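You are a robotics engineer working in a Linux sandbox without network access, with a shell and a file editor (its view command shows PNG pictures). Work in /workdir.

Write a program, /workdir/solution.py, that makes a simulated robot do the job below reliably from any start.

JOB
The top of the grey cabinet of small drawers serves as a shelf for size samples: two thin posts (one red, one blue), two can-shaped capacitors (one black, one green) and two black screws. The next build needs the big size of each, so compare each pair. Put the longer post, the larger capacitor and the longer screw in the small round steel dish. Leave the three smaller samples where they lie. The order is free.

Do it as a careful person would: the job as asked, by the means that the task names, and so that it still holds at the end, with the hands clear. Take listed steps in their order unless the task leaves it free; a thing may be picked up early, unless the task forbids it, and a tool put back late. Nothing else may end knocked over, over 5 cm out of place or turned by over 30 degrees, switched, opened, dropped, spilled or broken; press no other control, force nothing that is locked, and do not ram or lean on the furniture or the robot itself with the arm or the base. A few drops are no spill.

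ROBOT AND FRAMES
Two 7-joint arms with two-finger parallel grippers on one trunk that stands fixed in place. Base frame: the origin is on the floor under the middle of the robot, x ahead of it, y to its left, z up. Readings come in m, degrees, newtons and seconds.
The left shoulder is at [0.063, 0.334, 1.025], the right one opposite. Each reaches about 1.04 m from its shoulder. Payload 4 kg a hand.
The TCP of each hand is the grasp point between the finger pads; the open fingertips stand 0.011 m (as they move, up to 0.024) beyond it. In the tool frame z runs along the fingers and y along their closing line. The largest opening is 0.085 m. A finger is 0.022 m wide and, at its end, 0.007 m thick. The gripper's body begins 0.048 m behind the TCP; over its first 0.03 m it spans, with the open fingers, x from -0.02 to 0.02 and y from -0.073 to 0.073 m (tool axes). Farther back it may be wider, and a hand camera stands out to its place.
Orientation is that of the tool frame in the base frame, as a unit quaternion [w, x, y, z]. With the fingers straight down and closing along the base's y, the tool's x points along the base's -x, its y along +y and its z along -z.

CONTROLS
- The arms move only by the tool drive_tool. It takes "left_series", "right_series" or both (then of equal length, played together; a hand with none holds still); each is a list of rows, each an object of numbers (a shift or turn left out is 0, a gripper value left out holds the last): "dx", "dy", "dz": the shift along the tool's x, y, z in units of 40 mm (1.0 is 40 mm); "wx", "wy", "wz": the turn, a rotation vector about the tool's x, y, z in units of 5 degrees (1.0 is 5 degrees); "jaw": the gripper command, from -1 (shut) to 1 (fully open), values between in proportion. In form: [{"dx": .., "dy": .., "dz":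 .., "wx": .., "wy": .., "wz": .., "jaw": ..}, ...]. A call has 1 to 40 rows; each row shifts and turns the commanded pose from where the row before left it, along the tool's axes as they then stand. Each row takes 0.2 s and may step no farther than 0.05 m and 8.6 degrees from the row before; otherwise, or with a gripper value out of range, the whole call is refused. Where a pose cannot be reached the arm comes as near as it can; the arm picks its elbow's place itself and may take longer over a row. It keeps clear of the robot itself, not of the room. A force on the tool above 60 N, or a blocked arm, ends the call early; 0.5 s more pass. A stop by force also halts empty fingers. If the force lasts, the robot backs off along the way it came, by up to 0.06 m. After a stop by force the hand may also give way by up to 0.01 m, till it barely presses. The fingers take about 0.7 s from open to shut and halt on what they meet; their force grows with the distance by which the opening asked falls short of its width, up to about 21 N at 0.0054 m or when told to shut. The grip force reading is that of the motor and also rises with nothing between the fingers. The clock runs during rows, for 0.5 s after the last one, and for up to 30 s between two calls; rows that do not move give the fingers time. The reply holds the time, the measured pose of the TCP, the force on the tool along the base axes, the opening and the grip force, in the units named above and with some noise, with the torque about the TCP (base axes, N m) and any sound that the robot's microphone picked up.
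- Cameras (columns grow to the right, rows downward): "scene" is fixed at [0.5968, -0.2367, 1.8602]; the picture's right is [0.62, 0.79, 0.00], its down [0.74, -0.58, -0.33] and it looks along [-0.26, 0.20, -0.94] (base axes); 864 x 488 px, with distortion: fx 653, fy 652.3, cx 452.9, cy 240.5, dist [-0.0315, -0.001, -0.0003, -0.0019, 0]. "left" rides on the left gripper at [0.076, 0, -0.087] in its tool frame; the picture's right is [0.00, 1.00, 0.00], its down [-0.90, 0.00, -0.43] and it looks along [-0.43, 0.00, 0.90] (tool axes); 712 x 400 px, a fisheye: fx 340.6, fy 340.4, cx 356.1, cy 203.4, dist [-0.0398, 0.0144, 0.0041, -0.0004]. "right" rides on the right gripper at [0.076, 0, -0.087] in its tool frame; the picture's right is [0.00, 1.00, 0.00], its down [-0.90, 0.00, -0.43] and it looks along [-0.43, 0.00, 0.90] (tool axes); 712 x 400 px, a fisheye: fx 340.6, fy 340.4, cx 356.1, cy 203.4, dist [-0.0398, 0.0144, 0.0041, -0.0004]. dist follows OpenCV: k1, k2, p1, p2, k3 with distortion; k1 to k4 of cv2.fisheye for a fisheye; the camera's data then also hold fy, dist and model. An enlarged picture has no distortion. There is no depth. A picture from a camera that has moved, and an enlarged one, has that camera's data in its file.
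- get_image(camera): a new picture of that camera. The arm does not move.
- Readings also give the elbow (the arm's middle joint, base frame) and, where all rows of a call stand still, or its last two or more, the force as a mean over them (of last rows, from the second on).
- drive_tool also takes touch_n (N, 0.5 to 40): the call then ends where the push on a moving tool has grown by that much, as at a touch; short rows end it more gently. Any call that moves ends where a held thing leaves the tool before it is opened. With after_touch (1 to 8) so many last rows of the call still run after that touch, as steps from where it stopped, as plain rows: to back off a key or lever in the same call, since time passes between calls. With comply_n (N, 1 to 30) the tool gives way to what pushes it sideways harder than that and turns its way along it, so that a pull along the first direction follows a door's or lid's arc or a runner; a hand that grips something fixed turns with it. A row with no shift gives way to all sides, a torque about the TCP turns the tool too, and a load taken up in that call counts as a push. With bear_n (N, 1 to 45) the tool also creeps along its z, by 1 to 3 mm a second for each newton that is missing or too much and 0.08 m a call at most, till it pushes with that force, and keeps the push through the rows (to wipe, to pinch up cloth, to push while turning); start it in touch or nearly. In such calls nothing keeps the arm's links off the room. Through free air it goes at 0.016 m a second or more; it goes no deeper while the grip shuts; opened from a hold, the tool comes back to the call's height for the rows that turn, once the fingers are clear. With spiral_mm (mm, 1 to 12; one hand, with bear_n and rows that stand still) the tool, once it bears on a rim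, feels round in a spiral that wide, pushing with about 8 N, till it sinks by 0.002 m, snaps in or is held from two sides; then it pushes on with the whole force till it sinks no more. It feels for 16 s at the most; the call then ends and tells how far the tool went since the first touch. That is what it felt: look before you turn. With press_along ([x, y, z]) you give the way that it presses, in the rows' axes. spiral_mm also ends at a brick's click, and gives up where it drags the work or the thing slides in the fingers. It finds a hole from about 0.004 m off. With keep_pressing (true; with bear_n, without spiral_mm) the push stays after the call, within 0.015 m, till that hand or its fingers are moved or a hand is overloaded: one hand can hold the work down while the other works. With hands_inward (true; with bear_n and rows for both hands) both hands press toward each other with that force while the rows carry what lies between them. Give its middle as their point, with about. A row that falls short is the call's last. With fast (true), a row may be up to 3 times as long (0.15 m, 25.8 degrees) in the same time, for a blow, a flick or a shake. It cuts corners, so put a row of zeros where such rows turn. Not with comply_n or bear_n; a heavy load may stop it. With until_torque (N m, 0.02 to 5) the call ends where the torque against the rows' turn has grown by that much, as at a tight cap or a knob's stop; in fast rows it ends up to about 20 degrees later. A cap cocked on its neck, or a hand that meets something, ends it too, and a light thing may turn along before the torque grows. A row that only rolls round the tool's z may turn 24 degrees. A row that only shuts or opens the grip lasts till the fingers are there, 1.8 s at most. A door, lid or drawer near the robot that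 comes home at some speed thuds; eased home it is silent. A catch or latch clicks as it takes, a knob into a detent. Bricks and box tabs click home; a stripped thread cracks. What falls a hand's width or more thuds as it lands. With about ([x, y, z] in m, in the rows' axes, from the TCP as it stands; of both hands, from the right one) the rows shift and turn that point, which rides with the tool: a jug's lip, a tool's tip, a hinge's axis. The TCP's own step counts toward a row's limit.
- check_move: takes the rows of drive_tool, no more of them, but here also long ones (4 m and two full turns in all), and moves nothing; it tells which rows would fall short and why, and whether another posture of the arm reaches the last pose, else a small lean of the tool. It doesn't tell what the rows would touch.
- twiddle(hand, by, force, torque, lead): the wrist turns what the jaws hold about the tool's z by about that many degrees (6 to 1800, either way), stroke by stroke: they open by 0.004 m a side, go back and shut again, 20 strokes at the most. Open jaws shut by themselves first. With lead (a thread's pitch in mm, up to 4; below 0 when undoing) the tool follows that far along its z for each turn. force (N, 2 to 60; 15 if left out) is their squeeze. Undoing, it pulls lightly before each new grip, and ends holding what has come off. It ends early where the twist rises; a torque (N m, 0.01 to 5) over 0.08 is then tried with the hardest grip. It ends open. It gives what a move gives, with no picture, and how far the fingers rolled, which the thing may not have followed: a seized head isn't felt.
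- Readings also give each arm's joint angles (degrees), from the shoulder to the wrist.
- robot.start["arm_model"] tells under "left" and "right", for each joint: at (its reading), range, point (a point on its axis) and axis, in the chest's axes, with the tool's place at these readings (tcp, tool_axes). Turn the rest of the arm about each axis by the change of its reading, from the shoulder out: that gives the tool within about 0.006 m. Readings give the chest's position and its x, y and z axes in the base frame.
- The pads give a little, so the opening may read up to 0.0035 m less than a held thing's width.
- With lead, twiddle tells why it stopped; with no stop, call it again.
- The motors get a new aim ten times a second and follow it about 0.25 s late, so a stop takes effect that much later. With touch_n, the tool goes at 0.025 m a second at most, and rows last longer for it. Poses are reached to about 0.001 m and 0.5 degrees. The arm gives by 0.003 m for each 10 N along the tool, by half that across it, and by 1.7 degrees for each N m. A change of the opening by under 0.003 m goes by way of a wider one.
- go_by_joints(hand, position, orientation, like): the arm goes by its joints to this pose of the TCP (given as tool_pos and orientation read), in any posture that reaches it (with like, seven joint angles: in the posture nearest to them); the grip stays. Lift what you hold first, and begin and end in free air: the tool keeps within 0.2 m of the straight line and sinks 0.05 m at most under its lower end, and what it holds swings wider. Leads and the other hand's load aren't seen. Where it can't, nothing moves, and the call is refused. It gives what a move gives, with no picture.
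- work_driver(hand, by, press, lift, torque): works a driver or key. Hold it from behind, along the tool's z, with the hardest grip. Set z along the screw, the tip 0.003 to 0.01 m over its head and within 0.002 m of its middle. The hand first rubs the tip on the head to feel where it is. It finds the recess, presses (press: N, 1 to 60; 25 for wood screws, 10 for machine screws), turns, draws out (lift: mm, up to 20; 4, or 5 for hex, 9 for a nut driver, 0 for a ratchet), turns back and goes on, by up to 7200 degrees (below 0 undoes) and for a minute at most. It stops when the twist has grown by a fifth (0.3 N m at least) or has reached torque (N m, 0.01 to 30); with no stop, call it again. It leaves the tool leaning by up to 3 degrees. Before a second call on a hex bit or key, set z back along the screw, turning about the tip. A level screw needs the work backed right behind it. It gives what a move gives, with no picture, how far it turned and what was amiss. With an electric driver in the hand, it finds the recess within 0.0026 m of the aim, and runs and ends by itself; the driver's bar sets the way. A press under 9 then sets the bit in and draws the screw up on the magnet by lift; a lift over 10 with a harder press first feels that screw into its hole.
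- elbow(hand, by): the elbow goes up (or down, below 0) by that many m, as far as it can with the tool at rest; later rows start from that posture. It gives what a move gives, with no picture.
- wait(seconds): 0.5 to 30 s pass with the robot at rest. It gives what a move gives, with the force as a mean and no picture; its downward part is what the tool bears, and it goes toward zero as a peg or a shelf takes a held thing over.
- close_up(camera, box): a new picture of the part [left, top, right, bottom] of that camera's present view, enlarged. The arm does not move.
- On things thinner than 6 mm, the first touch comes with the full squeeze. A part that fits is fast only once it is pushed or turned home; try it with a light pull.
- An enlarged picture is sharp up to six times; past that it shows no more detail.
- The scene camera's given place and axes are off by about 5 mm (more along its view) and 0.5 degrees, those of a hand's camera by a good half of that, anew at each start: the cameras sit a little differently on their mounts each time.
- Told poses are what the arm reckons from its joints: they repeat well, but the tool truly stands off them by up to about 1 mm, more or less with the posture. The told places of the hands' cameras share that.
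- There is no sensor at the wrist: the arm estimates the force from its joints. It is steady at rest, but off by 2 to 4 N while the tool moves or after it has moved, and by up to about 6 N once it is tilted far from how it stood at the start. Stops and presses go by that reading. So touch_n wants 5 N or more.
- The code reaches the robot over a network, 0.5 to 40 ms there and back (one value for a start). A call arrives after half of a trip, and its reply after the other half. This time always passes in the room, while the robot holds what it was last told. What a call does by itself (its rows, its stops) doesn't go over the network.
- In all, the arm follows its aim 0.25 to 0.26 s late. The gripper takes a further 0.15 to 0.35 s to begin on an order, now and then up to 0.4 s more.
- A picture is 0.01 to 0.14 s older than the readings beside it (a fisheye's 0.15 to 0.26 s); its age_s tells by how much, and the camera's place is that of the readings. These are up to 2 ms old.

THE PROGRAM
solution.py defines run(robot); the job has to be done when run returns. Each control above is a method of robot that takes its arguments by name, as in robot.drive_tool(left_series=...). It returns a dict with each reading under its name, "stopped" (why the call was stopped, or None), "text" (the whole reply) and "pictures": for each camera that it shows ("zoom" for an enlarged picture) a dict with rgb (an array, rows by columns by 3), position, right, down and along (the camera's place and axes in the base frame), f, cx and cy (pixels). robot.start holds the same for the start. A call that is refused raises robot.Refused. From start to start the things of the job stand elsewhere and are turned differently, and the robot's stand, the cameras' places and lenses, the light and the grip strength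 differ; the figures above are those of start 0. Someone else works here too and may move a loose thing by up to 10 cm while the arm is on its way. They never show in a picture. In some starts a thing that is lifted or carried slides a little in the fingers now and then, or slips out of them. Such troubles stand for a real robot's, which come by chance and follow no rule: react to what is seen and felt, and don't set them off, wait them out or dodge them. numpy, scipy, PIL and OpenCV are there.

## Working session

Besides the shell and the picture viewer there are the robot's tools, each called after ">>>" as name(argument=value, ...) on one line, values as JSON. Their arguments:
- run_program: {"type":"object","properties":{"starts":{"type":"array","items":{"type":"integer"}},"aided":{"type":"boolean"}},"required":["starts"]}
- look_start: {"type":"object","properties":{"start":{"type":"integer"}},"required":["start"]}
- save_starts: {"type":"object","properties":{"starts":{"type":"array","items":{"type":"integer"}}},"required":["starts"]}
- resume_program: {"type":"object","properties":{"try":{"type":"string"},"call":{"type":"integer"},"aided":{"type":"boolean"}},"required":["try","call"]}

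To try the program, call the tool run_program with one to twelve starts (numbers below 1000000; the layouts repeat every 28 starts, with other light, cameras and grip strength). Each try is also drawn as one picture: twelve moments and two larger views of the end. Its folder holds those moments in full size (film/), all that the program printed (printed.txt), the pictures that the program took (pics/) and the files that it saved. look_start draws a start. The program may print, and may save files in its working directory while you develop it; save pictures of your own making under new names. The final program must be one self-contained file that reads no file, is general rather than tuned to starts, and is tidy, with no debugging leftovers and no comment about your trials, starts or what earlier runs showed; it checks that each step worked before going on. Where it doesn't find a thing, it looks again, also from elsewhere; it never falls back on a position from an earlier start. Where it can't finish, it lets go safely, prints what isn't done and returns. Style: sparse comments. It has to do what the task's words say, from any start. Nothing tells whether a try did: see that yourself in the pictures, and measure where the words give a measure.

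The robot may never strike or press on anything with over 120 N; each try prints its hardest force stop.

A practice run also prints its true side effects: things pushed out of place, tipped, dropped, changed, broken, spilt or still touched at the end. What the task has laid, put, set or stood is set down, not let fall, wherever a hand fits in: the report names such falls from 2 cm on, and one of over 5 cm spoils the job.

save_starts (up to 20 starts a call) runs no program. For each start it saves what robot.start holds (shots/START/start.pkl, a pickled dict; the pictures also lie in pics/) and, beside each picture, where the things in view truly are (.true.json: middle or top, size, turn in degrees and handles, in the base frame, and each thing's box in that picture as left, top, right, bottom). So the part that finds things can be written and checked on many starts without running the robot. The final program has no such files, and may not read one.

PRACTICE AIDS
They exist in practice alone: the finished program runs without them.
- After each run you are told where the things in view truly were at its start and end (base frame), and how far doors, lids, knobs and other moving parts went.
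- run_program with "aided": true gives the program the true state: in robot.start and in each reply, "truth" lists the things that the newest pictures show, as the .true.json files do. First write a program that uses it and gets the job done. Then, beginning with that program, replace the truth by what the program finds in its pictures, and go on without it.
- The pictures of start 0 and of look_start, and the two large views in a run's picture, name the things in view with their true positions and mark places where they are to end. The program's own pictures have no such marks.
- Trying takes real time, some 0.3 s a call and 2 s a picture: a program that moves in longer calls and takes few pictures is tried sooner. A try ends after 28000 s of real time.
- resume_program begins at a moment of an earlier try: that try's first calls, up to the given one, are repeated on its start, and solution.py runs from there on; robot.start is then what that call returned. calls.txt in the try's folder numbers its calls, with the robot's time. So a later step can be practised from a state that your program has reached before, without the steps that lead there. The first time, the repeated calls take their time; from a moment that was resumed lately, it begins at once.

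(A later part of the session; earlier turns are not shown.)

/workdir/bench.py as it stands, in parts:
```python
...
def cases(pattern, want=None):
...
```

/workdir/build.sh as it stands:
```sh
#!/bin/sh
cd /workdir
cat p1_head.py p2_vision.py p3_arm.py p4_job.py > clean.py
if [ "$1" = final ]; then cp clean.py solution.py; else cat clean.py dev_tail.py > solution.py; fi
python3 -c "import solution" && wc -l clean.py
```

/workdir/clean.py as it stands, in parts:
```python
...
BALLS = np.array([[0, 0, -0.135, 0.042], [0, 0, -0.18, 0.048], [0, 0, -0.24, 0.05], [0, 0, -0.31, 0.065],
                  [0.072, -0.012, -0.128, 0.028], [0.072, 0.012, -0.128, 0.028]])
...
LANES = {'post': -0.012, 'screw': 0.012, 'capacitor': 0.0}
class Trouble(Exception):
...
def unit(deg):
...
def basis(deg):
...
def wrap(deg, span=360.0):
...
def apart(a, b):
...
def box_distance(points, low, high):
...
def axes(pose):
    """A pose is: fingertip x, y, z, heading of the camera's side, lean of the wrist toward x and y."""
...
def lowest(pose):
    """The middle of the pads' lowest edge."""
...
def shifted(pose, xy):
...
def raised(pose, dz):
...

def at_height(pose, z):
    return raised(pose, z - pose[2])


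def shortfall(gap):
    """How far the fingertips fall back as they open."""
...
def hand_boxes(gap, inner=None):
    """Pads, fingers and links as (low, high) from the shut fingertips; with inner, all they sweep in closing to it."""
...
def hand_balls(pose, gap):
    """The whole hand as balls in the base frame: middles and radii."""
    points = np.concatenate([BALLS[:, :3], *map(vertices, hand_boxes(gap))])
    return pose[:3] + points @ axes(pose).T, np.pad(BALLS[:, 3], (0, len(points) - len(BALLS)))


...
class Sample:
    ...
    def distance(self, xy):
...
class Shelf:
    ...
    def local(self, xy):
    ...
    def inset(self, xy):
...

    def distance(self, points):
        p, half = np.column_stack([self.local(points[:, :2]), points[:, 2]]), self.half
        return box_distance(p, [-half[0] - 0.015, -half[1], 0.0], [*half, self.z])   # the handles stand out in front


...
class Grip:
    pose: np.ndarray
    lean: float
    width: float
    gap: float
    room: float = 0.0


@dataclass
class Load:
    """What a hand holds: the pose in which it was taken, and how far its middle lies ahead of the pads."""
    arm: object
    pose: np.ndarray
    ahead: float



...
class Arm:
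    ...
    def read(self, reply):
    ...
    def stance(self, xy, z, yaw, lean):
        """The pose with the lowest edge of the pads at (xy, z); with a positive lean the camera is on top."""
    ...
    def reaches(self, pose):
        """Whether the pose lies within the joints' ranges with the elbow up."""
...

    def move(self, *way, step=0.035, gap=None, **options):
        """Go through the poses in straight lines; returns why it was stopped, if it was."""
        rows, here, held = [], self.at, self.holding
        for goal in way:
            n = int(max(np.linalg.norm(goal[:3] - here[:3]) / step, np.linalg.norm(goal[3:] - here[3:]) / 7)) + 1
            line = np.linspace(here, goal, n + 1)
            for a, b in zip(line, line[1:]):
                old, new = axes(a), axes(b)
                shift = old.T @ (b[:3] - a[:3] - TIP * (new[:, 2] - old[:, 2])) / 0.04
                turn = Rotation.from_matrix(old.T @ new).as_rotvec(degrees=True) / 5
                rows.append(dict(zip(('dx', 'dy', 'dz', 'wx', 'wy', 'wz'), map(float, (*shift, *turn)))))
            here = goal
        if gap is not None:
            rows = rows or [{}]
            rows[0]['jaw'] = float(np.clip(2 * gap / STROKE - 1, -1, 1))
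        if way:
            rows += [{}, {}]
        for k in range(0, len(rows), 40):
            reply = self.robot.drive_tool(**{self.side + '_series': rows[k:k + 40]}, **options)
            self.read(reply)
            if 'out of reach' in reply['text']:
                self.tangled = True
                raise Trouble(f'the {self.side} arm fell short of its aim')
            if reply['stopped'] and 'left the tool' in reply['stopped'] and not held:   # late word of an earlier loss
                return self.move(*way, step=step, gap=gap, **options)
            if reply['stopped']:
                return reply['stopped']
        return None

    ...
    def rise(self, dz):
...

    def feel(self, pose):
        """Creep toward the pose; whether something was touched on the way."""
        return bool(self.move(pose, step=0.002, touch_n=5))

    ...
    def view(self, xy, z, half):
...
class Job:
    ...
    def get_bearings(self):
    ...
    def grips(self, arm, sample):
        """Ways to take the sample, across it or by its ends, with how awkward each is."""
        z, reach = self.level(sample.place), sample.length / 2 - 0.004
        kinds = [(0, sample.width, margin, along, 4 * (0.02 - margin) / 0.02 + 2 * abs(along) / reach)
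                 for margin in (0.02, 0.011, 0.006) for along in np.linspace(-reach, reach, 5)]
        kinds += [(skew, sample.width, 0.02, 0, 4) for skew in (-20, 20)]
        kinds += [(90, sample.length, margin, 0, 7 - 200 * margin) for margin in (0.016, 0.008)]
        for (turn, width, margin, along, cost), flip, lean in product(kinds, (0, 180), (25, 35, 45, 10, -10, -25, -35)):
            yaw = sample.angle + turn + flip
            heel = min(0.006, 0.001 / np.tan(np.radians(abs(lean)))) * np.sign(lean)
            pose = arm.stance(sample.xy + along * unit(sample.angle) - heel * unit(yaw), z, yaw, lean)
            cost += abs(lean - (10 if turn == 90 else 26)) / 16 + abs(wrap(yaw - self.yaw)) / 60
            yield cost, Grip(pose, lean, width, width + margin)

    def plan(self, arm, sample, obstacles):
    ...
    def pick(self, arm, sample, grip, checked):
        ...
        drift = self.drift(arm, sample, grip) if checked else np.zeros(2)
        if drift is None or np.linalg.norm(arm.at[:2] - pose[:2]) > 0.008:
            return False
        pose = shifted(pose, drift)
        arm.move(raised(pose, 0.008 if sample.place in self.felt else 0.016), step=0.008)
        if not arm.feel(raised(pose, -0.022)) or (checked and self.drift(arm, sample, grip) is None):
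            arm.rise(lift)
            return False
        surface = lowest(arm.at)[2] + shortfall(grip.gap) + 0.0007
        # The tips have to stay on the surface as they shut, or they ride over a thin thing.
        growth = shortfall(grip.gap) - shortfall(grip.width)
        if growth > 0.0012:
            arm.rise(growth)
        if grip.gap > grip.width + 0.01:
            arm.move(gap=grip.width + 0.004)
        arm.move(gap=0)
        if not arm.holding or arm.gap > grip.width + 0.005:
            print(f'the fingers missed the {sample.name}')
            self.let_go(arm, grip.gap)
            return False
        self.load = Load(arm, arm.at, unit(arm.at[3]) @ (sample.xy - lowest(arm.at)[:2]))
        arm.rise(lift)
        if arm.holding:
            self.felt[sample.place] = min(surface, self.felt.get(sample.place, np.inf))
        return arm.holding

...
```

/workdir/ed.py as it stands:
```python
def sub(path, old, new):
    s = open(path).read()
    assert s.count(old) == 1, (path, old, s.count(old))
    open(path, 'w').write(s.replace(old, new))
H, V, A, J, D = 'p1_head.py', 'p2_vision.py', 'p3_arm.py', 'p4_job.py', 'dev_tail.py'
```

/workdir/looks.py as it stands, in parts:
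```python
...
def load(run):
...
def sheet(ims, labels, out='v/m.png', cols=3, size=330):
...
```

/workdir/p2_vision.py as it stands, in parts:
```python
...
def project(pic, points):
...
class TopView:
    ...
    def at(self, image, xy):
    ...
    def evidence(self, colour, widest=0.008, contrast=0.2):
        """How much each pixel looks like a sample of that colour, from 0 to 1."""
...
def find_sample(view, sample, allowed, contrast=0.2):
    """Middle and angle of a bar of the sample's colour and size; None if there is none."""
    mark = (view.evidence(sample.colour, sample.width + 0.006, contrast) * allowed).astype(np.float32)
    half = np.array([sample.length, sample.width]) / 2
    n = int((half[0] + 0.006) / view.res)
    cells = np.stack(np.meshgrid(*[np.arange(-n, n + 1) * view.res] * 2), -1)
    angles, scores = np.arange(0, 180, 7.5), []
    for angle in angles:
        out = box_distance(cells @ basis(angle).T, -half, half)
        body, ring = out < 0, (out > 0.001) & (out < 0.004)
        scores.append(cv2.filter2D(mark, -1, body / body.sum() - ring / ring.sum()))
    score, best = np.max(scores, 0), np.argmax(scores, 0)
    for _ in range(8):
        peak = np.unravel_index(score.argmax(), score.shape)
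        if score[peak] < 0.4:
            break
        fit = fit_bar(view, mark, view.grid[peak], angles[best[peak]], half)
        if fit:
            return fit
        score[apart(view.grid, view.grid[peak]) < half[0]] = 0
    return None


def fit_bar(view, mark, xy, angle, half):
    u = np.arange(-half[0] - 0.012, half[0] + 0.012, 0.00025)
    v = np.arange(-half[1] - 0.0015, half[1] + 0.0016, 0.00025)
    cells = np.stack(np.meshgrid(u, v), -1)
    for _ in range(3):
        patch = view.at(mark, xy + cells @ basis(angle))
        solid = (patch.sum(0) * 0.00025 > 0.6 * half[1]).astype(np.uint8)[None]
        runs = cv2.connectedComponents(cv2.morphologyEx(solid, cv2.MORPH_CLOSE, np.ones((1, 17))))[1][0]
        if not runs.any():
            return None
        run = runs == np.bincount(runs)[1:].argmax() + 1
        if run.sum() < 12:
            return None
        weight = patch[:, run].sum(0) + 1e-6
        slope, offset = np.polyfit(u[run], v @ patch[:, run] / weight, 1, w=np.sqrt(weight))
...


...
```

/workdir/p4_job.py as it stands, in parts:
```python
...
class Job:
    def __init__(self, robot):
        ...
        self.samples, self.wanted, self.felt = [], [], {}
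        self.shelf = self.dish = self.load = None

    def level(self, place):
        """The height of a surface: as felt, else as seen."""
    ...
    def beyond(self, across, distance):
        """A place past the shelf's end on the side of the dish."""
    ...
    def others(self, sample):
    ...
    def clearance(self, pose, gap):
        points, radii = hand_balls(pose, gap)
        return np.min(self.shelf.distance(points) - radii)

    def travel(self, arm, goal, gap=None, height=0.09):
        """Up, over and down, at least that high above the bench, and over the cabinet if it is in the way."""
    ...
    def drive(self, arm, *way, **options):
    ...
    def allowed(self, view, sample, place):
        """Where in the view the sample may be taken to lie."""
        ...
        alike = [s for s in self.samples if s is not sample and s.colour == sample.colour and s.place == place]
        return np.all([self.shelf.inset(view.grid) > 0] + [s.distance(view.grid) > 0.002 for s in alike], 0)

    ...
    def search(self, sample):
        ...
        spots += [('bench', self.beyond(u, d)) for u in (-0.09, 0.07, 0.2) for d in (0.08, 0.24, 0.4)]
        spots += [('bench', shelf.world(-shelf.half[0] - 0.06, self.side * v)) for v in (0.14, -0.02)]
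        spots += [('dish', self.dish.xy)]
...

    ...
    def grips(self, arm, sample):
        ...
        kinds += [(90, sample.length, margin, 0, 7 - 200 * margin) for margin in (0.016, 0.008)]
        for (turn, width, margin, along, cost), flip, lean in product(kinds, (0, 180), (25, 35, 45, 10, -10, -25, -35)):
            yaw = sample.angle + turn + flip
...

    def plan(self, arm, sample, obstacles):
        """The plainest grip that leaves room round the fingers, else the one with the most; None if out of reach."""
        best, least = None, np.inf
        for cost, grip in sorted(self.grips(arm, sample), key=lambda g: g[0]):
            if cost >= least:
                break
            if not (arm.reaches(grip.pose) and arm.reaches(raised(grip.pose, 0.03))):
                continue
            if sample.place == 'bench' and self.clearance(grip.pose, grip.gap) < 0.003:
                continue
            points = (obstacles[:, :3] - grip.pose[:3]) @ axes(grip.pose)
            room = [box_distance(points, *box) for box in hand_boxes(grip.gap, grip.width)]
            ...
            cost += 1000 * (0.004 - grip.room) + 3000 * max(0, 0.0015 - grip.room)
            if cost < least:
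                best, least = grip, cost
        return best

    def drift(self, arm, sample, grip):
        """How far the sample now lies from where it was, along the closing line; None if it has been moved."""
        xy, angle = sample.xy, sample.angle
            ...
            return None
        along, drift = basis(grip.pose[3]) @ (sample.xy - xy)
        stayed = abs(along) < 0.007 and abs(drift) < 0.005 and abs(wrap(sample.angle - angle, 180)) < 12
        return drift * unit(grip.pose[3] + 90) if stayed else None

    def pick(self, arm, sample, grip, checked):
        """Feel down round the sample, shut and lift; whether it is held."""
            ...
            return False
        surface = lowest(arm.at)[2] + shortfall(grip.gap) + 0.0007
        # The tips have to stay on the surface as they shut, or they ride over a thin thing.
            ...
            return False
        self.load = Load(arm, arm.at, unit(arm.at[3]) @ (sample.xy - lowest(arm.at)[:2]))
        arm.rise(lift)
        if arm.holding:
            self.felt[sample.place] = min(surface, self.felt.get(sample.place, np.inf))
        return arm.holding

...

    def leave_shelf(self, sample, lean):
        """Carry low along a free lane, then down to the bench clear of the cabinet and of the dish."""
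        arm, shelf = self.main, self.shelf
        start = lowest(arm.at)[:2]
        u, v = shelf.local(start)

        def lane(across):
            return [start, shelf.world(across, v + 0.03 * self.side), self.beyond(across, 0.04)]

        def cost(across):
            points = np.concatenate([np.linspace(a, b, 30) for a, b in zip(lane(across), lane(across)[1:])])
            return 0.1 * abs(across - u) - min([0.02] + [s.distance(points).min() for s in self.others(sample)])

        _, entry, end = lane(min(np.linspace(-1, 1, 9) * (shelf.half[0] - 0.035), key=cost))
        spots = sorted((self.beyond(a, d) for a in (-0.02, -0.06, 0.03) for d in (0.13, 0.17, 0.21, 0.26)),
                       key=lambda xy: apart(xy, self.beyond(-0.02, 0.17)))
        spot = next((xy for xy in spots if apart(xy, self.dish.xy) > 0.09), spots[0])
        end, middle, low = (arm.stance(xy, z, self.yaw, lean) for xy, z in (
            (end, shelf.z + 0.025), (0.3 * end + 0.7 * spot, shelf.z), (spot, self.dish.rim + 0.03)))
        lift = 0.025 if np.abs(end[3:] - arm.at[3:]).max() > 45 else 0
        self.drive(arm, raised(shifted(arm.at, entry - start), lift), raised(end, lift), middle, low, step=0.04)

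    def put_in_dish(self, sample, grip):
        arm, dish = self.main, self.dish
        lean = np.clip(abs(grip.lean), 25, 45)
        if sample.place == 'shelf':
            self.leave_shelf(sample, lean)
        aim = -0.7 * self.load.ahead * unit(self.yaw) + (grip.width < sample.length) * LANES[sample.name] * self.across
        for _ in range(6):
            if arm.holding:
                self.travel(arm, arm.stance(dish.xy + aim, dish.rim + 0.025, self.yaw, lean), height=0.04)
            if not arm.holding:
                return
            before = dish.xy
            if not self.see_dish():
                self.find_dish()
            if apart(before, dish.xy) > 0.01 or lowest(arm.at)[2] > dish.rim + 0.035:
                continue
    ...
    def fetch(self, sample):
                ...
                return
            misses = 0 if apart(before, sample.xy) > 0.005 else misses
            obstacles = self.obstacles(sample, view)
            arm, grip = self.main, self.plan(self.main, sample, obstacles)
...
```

View /workdir/v/m.png

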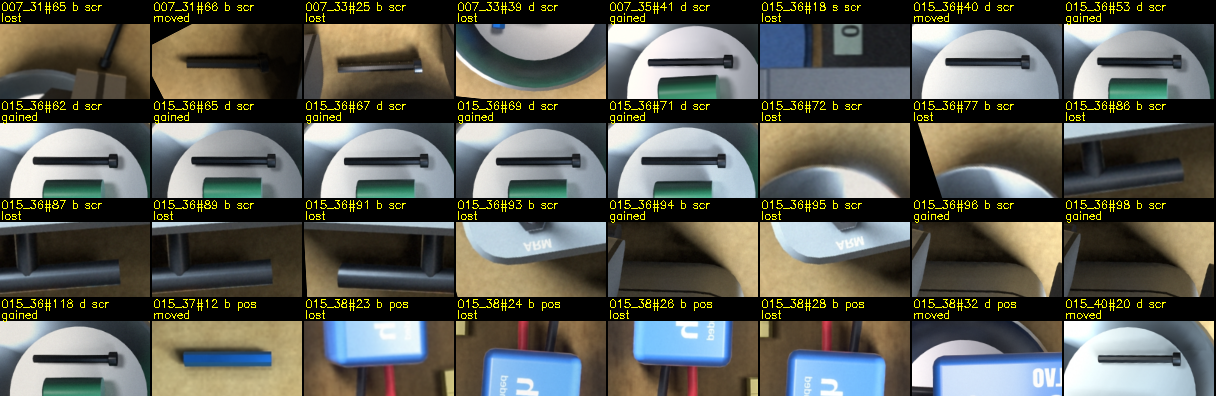

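```bash
cd /workdir && cat > dbg.py <<'E'
import bench as B, looks as Lk, clean as C, numpy as np, cv2
ims=[];lab=[];e=[]
for pat,ids in (('015_start36',(50,55,94)),('007_start33',(23,25))):
  for tag,job,v,s,place,old in B.cases(pat, lambda s,p,h,o: s.name=='screw' and p!='shelf'):
    if int(tag.split('#')[1]) in ids:
        al=job.allowed(v,s,place)
        r=C.find_sample(v,s,al,0.6)
        ims.append(v.rgb); e.append(v.evidence(s.colour,s.width+0.006,0.6)*(0.3+0.7*al)+0.15*al); lab.append(f'{tag} {r is not None}')
Lk.sheet(ims+e,lab*2,cols=5,size=250)
E
time python3 dbg.py
```

```text
real	0m4.197s
user	0m3.851s
sys	0m0.642s
```

View /workdir/v/m.png

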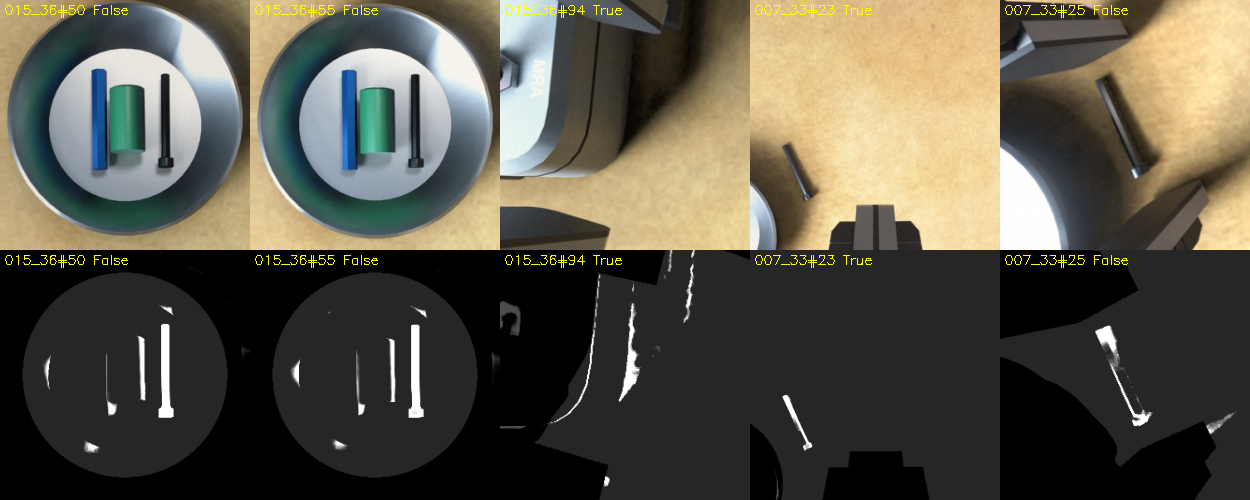

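```bash
cd /workdir && cat > dbg.py <<'E'
import looks as Lk, clean as C, numpy as np, cv2
g=Lk.load('015_start37'); ims=[]
for i in (11,12):
    p=g(i); im=p['rgb'].copy(); print(p['position'], im.shape)
    for yc in (-0.005,-0.102):
        for zc in (0.789,0.862):
            for pt,col in (([0.482,yc,zc],(255,0,0)),):
                cv2.circle(im,tuple(int(a) for a in C.project(p,pt)),3,col,-1)
            for x,z,col in ((0.475,zc+0.004,(0,255,0)),(0.475,zc-0.008,(255,255,0)),(0.49,zc+0.004,(255,0,255))):
                a,b=(tuple(int(v) for v in C.project(p,[x,yc+s*0.025,z])) for s in (-1,1)); cv2.line(im,a,b,col,1)
    a,b=(tuple(int(v) for v in C.project(p,[0.49,y,0.75])) for y in (-0.13,0.05)); cv2.line(im,a,b,(0,255,255),1)
    ims.append(im)
Lk.sheet(ims,[11,12],cols=2,size=600)
E
python3 dbg.py
```

```text
[0.42779928 0.07029355 1.16297682] (712, 712, 3)
[ 0.36819754 -0.03990211  0.97347631] (712, 712, 3)
```

View /workdir/v/m.png

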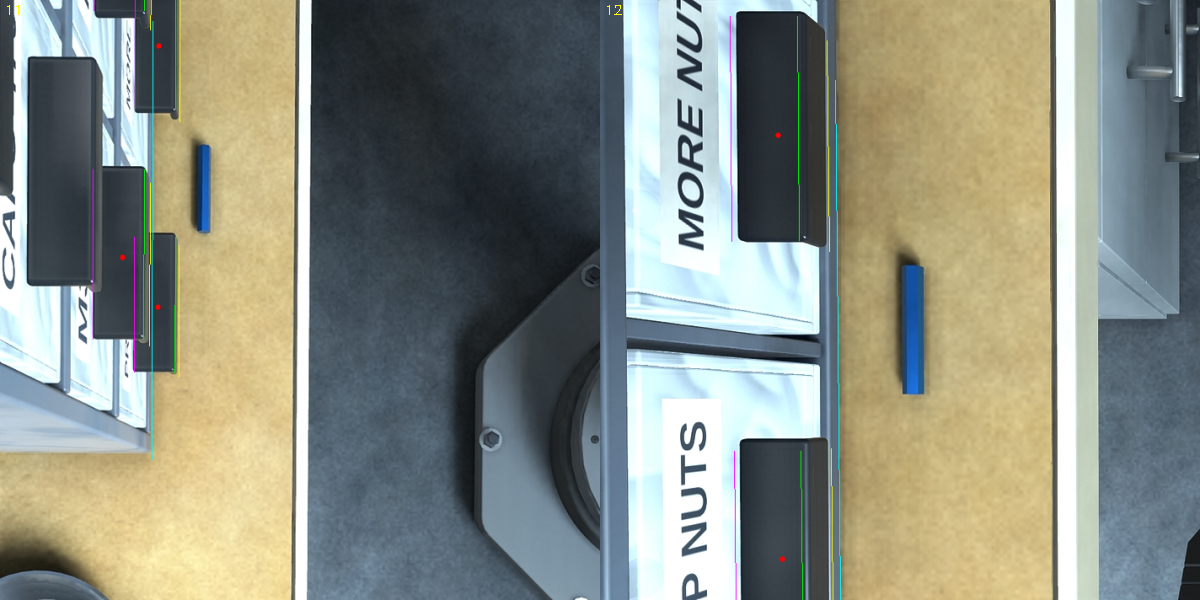

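```bash
cd /workdir
python3 - <<'E'
from ed import *
sub(H,'''def at_height(pose, z):''','''def backed(pose, dz):
    """The pose drawn back along the fingers until it stands that much higher."""
    z = axes(pose)[:, 2]
    return pose + [*(dz * z / z[2]), 0, 0, 0]


def at_height(pose, z):''')
sub(H,'''    points = np.concatenate([BALLS[:, :3], *map(vertices, hand_boxes(gap))])
''','''    edges = [list(product(x, y, np.linspace(*z, 9))) for x, y, z in hand_boxes(gap).transpose(0, 2, 1)]
    points = np.concatenate([BALLS[:, :3], *edges])
''')
sub(H,'''    def distance(self, points):
        p, half = np.column_stack([self.local(points[:, :2]), points[:, 2]]), self.half
        return box_distance(p, [-half[0] - 0.015, -half[1], 0.0], [*half, self.z])   # the handles stand out in front
''','''    def distance(self, points, bench):
        p, half = np.column_stack([self.local(points[:, :2]), points[:, 2]]), self.half
        handles = box_distance(p, [-half[0] - 0.016, -half[1], bench + 0.03], [*half, self.z])
        return np.minimum(handles, box_distance(p, [*-half, 0.0], [*half, self.z]))
''')
sub(H,'''    """What a hand holds: the pose in which it was taken, and how far its middle lies ahead of the pads."""
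    arm: object
    pose: np.ndarray
    ahead: float
''','''    """What a hand holds: the pose in which it was taken, and its middle in the tool's axes."""
    arm: object
    pose: np.ndarray
    middle: np.ndarray
''')
sub(V,'''        fit = fit_bar(view, mark, view.grid[peak], angles[best[peak]], half)
        if fit:
            return fit
''','''        for bridge in (0.004, 0.001):
            fit = fit_bar(view, mark, view.grid[peak], angles[best[peak]], half, bridge)
            if fit:
                return fit
''')
sub(V,'''def fit_bar(view, mark, xy, angle, half):
''','''def fit_bar(view, mark, xy, angle, half, bridge):
    """The bar's middle and angle if it has the right length, with breaks as long as the bridge filled in."""
''')
sub(V,'''np.ones((1, 17))))[1][0]''','''np.ones((1, int(bridge / 0.00025) | 1))))[1][0]''')
sub(A,'''    def move(self, *way, step=0.035, gap=None, **options):
        """Go through the poses in straight lines; returns why it was stopped, if it was."""
        rows, here, held = [], self.at, self.holding
''','''    def rows(self, way, step):
        rows, here = [], self.at
''')
sub(A,'''            here = goal
        if gap is not None:''','''            here = goal
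        return rows

    def move(self, *way, step=0.035, gap=None, **options):
        """Go through the poses in straight lines; returns why it was stopped, if it was."""
        rows, held = self.rows(way, step), self.holding
        if gap is not None:''')
sub(A,'''    def feel(self, pose):''','''    def back_off(self, dz):
        return self.move(raised(self.at, 0.002), backed(raised(self.at, 0.002), dz - 0.002), step=0.01)

    def feel(self, pose):''')
sub(J,'''        return np.min(self.shelf.distance(points) - radii)''','''        return np.min(self.shelf.distance(points, self.level('bench')) - radii)''')
sub(J,'''        return np.all([self.shelf.inset(view.grid) > 0] + [''','''        return np.all([self.shelf.inset(view.grid) > 0.003] + [''')
sub(J,'''for v in (0.14, -0.02)]''','''for v in (0.15, 0.0, -0.15)]''')
sub(J,'''(25, 35, 45, 10, -10, -25, -35)):''','''(25, 35, 45, 55, 10, -10, -25, -35, -45)):''')
sub(J,'''            if not (arm.reaches(grip.pose) and arm.reaches(raised(grip.pose, 0.03))):
                continue
            if sample.place == 'bench' and self.clearance(grip.pose, grip.gap) < 0.003:
                continue
''','''            way = grip.pose, backed(grip.pose, 0.025), raised(backed(grip.pose, 0.025), 0.05 * on_bench)
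            if not all(map(arm.reaches, way)) or on_bench and min(self.clearance(p, grip.gap) for p in way) < 0.003:
                continue
''')
sub(J,'''        best, least = None, np.inf
''','''        best, least, on_bench = None, np.inf, sample.place == 'bench'
''')
sub(J,'''            if cost < least:
                best, least = grip, cost''','''            if cost < least and not (on_bench and grip.room < -0.003):
                best, least = grip, cost''')
sub(J,'''        """How far the sample now lies from where it was, along the closing line; None if it has been moved."""''',
'''        """How far the sample now shows from where it was; None if it has been moved."""''')
sub(J,'''        along, drift = basis(grip.pose[3]) @ (sample.xy - xy)
        stayed = abs(along) < 0.007 and abs(drift) < 0.005 and abs(wrap(sample.angle - angle, 180)) < 12
        return drift * unit(grip.pose[3] + 90) if stayed else None
''','''        stayed = apart(sample.xy, xy) < 0.006 and abs(wrap(sample.angle - angle, 180)) < 12
        return sample.xy - xy if stayed else None
''')
sub(J,'''    def drift(self, arm, sample, grip):''','''    def feel_bench(self, sample):
        """Touch the bench on a free spot, to know its height."""
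        arm = self.main
        xy = max((self.beyond(u, d) for u in (-0.06, 0.0, 0.06) for d in (0.1, 0.15)),
                 key=lambda xy: min(apart(xy, self.dish.xy) - self.dish.radius, sample.distance(xy)))
        pose = arm.stance(xy, self.level('bench'), self.yaw, 25)
        self.travel(arm, raised(pose, 0.03))
        if not arm.feel(raised(pose, -0.03)):
            raise Trouble('the bench is not to be felt')
        self.felt['bench'] = lowest(arm.at)[2] + 0.0007
        arm.rise(0.03)

    def drift(self, arm, sample):''')
a=open(J).read(); i=a.index('    def pick(self'); j=a.index('        surface = lowest(arm.at)')
a=a[:i]+'''    def reach_round(self, arm, sample, grip, checked):
        """Bring the open fingers down on both sides of the sample until they touch; whether all went as planned."""
        on_bench = sample.place == 'bench'
        margin = 0.002 if on_bench else 0.008 if 'shelf' in self.felt else 0.016
        near = backed(raised(grip.pose, margin), 0.025 - margin)
        self.travel(arm, raised(near, 0.05 * on_bench), gap=grip.gap)
        if on_bench and arm.move(near, step=0.005, touch_n=10):
            return False
        drift = self.drift(arm, sample) if checked else np.zeros(2)
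        if drift is None:
            return False
        pose = raised(shifted(grip.pose, drift), -shortfall(grip.gap))
        if arm.move(raised(pose, margin), step=0.005, touch_n=10) or not arm.feel(raised(pose, -0.022)):
            return False
        return not checked or self.drift(arm, sample) is not None

    def pick(self, arm, sample, grip, checked):
        """Shut the fingers on the sample and lift it; whether it is held."""
        if not self.reach_round(arm, sample, grip, checked):
            arm.back_off(0.025)
            return False
'''+a[j:]
i=a.index('        self.load = Load(arm'); j=a.index('        if arm.holding:\n            self.felt[sample')
a=a[:i]+'''        self.load = Load(arm, arm.at, arm.axes.T @ ([*sample.xy, surface + sample.width / 2] - arm.at[:3]))
        arm.back_off(0.025)
'''+a[j:]
i=a.index('    def leave_shelf(self'); j=a.index('        for _ in range(6):\n            if arm.holding')
a=a[:i]+'''    def leave_shelf(self, sample, lean):
        """Carry low along a free lane, then straight down to the bench, and never high over the dish."""
        arm, shelf = self.main, self.shelf
        start = lowest(arm.at)[:2]
        ahead = min(self.side * shelf.local(start)[1] + 0.03 - shelf.half[1], -0.02)
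        routes = [np.array([start, self.beyond(lane, ahead), self.beyond(lane, -0.02), self.beyond(across, 0.085)])
                  for lane in np.linspace(-1, 1, 9) * (shelf.half[0] - 0.03) for across in np.linspace(-0.08, 0.08, 9)]

        def cost(route):
            points = np.linspace(route[:-1], route[1:], 30).reshape(-1, 2)
            fall = np.linspace(route[2], 1.4 * route[3] - 0.4 * route[2], 20)
            return (0.3 * apart(route[:-1], route[1:]).sum() + 0.1 * abs(shelf.local(route[3])[0])
                    - min([0.02] + [s.distance(points).min() for s in self.others(sample)])
                    - min(0.045, apart(fall, self.dish.xy).min() - self.dish.radius))

        _, entry, end, spot = min(routes, key=cost)
        lift = 0.025 if np.abs(arm.stance(end, 0, self.yaw, lean)[3:] - arm.at[3:]).max() > 45 else 0
        way = (end, shelf.z + 0.025 + lift), (spot, shelf.z + 0.025), (spot, self.dish.rim + 0.03)
        self.drive(arm, raised(shifted(arm.at, entry - start), lift), *(arm.stance(*p, self.yaw, lean) for p in way))

    def leave_wall(self):
        """Carry low along the cabinet until there is room to turn the hand."""
        arm = self.main
        low = at_height(arm.at, self.dish.rim + 0.025)
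        self.drive(arm, low, shifted(low, max(0, (self.beyond(0, 0.09) - low[:2]) @ self.out) * self.out))

    def put_in_dish(self, sample, grip):
        arm, dish = self.main, self.dish
        lean = np.clip(grip.lean, 25, 45)
        if sample.place == 'shelf':
            self.leave_shelf(sample, lean)
        else:
            self.leave_wall()
        pose = arm.stance((0, 0), 0, self.yaw, lean)
        overhang = (pose[:3] + axes(pose) @ self.load.middle)[:2] @ self.out
        aim = -0.7 * overhang * self.out + (grip.width < sample.length) * LANES[sample.name] * self.across
'''+a[j:]
open(J,'w').write(a)
sub(J,'''        self.load = None
        arm.rise(0.035)''','''        self.load = None
        arm.back_off(0.03)''')
sub(J,'''            misses = 0 if apart(before, sample.xy) > 0.005 else misses
''','''            if sample.place == 'bench' and 'bench' not in self.felt:
                self.feel_bench(sample)
                continue
            misses = 0 if apart(before, sample.xy) > 0.005 else misses
''')
E
./build.sh; grep -n "def level" -A5 p4_job.py; cat exp_tail.py | head -40
```

```text
1141 clean.py
12:    def level(self, place):
13-        """The height of a surface: as felt, else as seen."""
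14-        floor = self.felt.get('dish', self.dish.rim - 0.35 * self.dish.radius)
15-        return self.felt.get(place, {'shelf': self.shelf.z, 'dish': floor, 'bench': floor - 0.004}[place])
16-
17-    @property

import pickle
_read = Arm.read
def _rd(self, reply):
    self.reply = reply; _read(self, reply)
Arm.read = _rd
def run(robot):
    job = Job(robot)
    job.get_bearings()
    arm = job.main
    out = []
    def state(): return (arm.at.copy(), np.array(arm.reply['left_joint angles']), np.array(arm.reply['left_elbow']), 'out of reach' in arm.reply['text'])
    job.park(arm)
    like = list(arm.reply['left_joint angles']); P, Q = arm.reply['left_tool_pos'], arm.reply['left_orientation']
    for xy in ((0.47, 0.16), (0.38, 0.32), (0.36, 0.14), (0.56, 0.3)):
        std = arm.stance(np.array(xy) + [0, 0.04], 0.85, -90, 25)
        job.travel(arm, std)
        for yaw in (-150, -120, -50, -15, 20, 60):
            for lean in (25, 10, -10, -25):
                pose = arm.stance(np.array(xy), 0.81, yaw, lean)
                if job.clearance(pose, 0.02) < 0.01: continue
                s0 = state()
                arm.move(pose); s1 = state()
                arm.move(std); s2 = state()
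                out.append((xy, yaw, lean, arm.reaches(pose), s0, s1, s2))
                if s2[3] or s2[1][5] < 0 or abs(s2[1][2]) > 90:
                    arm.move(at_height(arm.at, 1.2))
                    try:
                        arm.read(robot.go_by_joints(hand='left', position=list(map(float, np.array(P) + [0, 0, 0.05])), orientation=list(map(float, Q)), like=list(map(float, like))))
                        out.append(('reset', arm.reply['time_s'], state()))
                    except robot.Refused as e:
                        out.append(('refused', str(e), state()))
                    job.travel(arm, std)
    pickle.dump((like, out), open('exp.pkl', 'wb'))
```

```bash
cd /workdir && python3 - <<'E'
from ed import *
sub(H,'''    gap: float
    room: float = 0.0
''','''    gap: float
    room: float = 0.0

    def lag(self, gap):
        """How much higher the fingertips stand at that opening than when shut."""
        return shortfall(gap) * np.cos(np.radians(self.lean))
''')
sub(J,'''            yield cost, Grip(pose, lean, width, width + margin)
''','''            grip = Grip(pose, lean, width, width + margin)
            grip.pose = backed(pose, -grip.lag(grip.gap))
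            yield cost, grip
''')
sub(J,'''        pose = raised(shifted(grip.pose, drift), -shortfall(grip.gap))
''','''        pose = shifted(grip.pose, drift)
''')
sub(J,'''lowest(arm.at)[2] + shortfall(grip.gap) + 0.0007''','''lowest(arm.at)[2] + grip.lag(grip.gap) + 0.0007''')
sub(J,'''        growth = shortfall(grip.gap) - shortfall(grip.width)
        if growth > 0.0012:
            arm.rise(growth)
''','''        growth = grip.lag(grip.gap) - grip.lag(grip.width)
        if growth > 0.0012:
            arm.move(backed(arm.at, growth))
''')
sub(J,'''            self.felt[sample.place] = min(surface, self.felt.get(sample.place, np.inf))''','''            self.felt.setdefault(sample.place, surface)''')
E
./build.sh; cat > exp_tail.py <<'E'


def run(robot):
    job = Job(robot)
    job.get_bearings()
    arm = job.main
    print('hand', arm.hand)
    job.travel(arm, arm.stance((0.36, -0.02), 0.86, -90, 25))
    out = []
    for x, y in product((0.365, 0.415, 0.465), (0.03, -0.06, -0.18, -0.3)):
        line = f'{x} {y}: '
        for yaw, lean in ((0, 35), (0, 45), (0, 55), (180, -25), (180, -35), (180, -45)):
            pose = arm.stance((x, y), 0.75, yaw, lean)
            r = robot.check_move(left_series=arm.rows([raised(backed(pose, 0.025), 0.05), backed(pose, 0.025), pose], 0.05))
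            ok = 'every row is in reach' in r['text']
            w = pose[:3] - arm.hand * axes(pose)[:, 2]
            line += f"{'+' if arm.reaches(pose) else '-'}{'Y' if ok else 'n'}({w[0]:.2f}) "
            out.append(f'{x} {y} {yaw} {lean} ' + r['text'][:400])
        print(line)
    open('check.txt', 'w').write('\n'.join(out))
E
cat clean.py exp_tail.py > solution.py
```

```text
1147 clean.py
```

>>> run_program(starts=[9], aided=true)

```text
start 9: the program ran to its end; ended at 40 s after 87 calls; force stops 0; side effects: none; picture: runs/016_start9/film.png
truly, at the start (base frame, m): long standoff middle [0.541, -0.028, 1.053], turned -90.0 degrees; steel parts dish middle [0.532, 0.138, 0.759], turned -110.0 degrees; large capacitor middle [0.542, -0.121, 1.056], turned -90.0 degrees; long screw middle [0.541, -0.224, 1.053], turned -90.0 degrees; landing skid middle [0.536, 0.013, 0.984], turned -86.0 degrees; SKIDS drawer middle [0.564, -0.005, 0.999], slid to 0.0 (shut 0.0, open 0.125); ferrite ring middle [0.51, -0.184, 0.983], turned -84.0 degrees; short standoff middle [0.601, -0.08, 1.053], turned -90.0 degrees; small capacitor middle [0.601, -0.177, 1.054], turned -90.0 degrees; plug cover middle [0.51, -0.29, 0.985], turned -100.0 degrees; SPACERS drawer middle [0.564, -0.102, 0.999], slid to 0.0 (shut 0.0, open 0.125); FERRITES drawer middle [0.564, -0.199, 0.999], slid to 0.0 (shut 0.0, open 0.125); CAPS 470 drawer middle [0.564, -0.005, 0.926], slid to 0.0 (shut 0.0, open 0.125); PLUG CAPS drawer middle [0.564, -0.296, 0.999], slid to 0.0 (shut 0.0, open 0.125); CAPS 1000 drawer middle [0.564, -0.102, 0.926], slid to 0.0 (shut 0.0, open 0.125); WASHERS drawer middle [0.564, -0.199, 0.926], slid to 0.0 (shut 0.0, open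 0.125)
truly, at the end (base frame, m): long standoff middle [0.541, -0.028, 1.053], turned -90.0 degrees; steel parts dish middle [0.532, 0.138, 0.759], turned -110.0 degrees; large capacitor middle [0.542, -0.121, 1.056], turned -90.0 degrees; long screw middle [0.541, -0.224, 1.053], turned -90.0 degrees; landing skid middle [0.536, 0.013, 0.984], turned -86.0 degrees; M3 x 30 drawer middle [0.564, -0.005, 0.853], slid to 0.0 (shut 0.0, open 0.125); CAPS 470 drawer middle [0.564, -0.005, 0.926], slid to 0.0 (shut 0.0, open 0.125); M5 x 20 drawer middle [0.564, -0.102, 0.853], slid to 0.0 (shut 0.0, open 0.125); CAPS 1000 drawer middle [0.564, -0.102, 0.926], slid to 0.0 (shut 0.0, open 0.125); PROP NUTS drawer middle [0.564, -0.005, 0.78], slid to 0.0 (shut 0.0, open 0.125); SKIDS drawer middle [0.564, -0.005, 0.999], slid to 0.0 (shut 0.0, open 0.125); ferrite ring middle [0.51, -0.184, 0.983], turned -84.0 degrees; MORE NUTS drawer middle [0.564, -0.102, 0.78], slid to 0.0 (shut 0.0, open 0.125); SPACERS drawer middle [0.564, -0.102, 0.999], slid to 0.0 (shut 0.0, open 0.125); small parts cabinet middle [0.57, -0.15, 0.9], turned -90.0 degrees; POSTS 20 drawer middle [0.564, -0.199, 0.853], slid to 0.0 (shut 0.0, open 0.125)
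truly, parts that move: SKIDS drawer slides from 0 (shut) to 125 (open) mm: 0 at the start, 0 to 0 on the way, 0 at the end; SPACERS drawer slides from 0 (shut) to 125 (open) mm: 0 at the start, 0 to 0 on the way, 0 at the end; FERRITES drawer slides from 0 (shut) to 125 (open) mm: 0 at the start, 0 to 0 on the way, 0 at the end; CAPS 470 drawer slides from 0 (shut) to 125 (open) mm: 0 at the start, 0 to 0 on the way, 0 at the end; PLUG CAPS drawer slides from 0 (shut) to 125 (open) mm: 0 at the start, 0 to 0 on the way, 0 at the end; CAPS 1000 drawer slides from 0 (shut) to 125 (open) mm: 0 at the start, 0 to 0 on the way, 0 at the end; WASHERS drawer slides from 0 (shut) to 125 (open) mm: 0 at the start, 0 to 0 on the way, 0 at the end; GROMMETS drawer slides from 0 (shut) to 125 (open) mm: 0 at the start, 0 to 0 on the way, 0 at the end
post: blue 38 mm against red 21 mm
screw: black 32 mm against black 11 mm
capacitor: green 22 mm against black 14 mm
hand 0.33390016155084634
0.365 0.03: +Y(0.18) +Y(0.14) +n(0.10) +Y(0.23) +Y(0.18) +Y(0.14) 
0.365 -0.06: +Y(0.18) +Y(0.14) +Y(0.10) +Y(0.23) +Y(0.18) +Y(0.14) 
0.365 -0.18: +Y(0.18) +Y(0.14) +n(0.10) +Y(0.23) +Y(0.18) +Y(0.14) 
0.365 -0.3: +Y(0.18) +n(0.14) +n(0.10) +Y(0.23) +Y(0.18) +n(0.14) 
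0.415 0.03: +Y(0.23) +Y(0.19) +Y(0.15) +Y(0.28) +Y(0.23) +Y(0.19) 
0.415 -0.06: +Y(0.23) +Y(0.19) +n(0.15) +Y(0.28) +Y(0.23) +Y(0.19) 
0.415 -0.18: +Y(0.23) +Y(0.19) +Y(0.15) +Y(0.28) +Y(0.23) +Y(0.19) 
0.415 -0.3: +Y(0.23) +Y(0.19) +n(0.15) +Y(0.28) +Y(0.23) +Y(0.19) 
0.465 0.03: +Y(0.28) +Y(0.24) +Y(0.20) -Y(0.33) -Y(0.28) -Y(0.24) 
0.465 -0.06: +Y(0.28) +Y(0.24) +Y(0.20) +Y(0.33) +Y(0.28) +Y(0.24) 
0.465 -0.18: +Y(0.28) +Y(0.24) +Y(0.20) +Y(0.33) +Y(0.28) +Y(0.24) 
0.465 -0.3: +Y(0.28) +Y(0.24) +Y(0.20) +Y(0.33) +Y(0.28) +Y(0.24)
```

```bash
cd /workdir && grep -v "every row" runs/016_start9/check.txt | cut -c1-330 | head -12; ./build.sh
```

```text
0.365 0.03 0 55 left hand would fall short: row 17, 18, 19 (row 17: joint 7 at its end (1 is at the shoulder); short by 0.025 m and 0.0 degrees; another posture of the arm reaches the last pose)
0.365 -0.18 0 55 left hand would fall short: row 16 (row 16: the arm would meet the robot's body; short by 0.01 m and 6.0 degrees; another posture of the arm reaches the last pose)
0.365 -0.3 0 45 left hand would fall short: row 14, 15 (row 14: the arm would meet the other arm; short by 0.007 m and 2.0 degrees; no clear posture reaches the last pose from here; it does with the tool turned by [-11.0, 0.0, -11.0] degrees about the base axes)
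0.365 -0.3 0 55 left hand would fall short: row 14, 15, 16, 17, 18 (row 14: the arm would meet the other arm; short by 0.007 m and 2.0 degrees; no clear posture reaches the last pose from here; it does with the tool turned by [-9.0, 0.0, -12.0] degrees about the base axes)
0.365 -0.3 180 -45 left hand would fall short: row 14, 15, 16, 17 (row 14: the arm would meet the other arm; short by 0.008 m and 3.0 degrees; no clear posture reaches the last pose from here; it does with the tool turned by [-11.0, 0.0, -11.0] degrees about the base axes)
0.415 -0.06 0 55 left hand would fall short: row 16 (row 16: the arm would meet the robot's body; short by 0.004 m and 6.0 degrees; another posture of the arm reaches the last pose)
0.415 -0.3 0 55 left hand would fall short: row 15, 16 (row 15: the arm would meet the other arm; short by 0.013 m and 5.0 degrees; another posture of the arm reaches the last pose)
1147 clean.py
```

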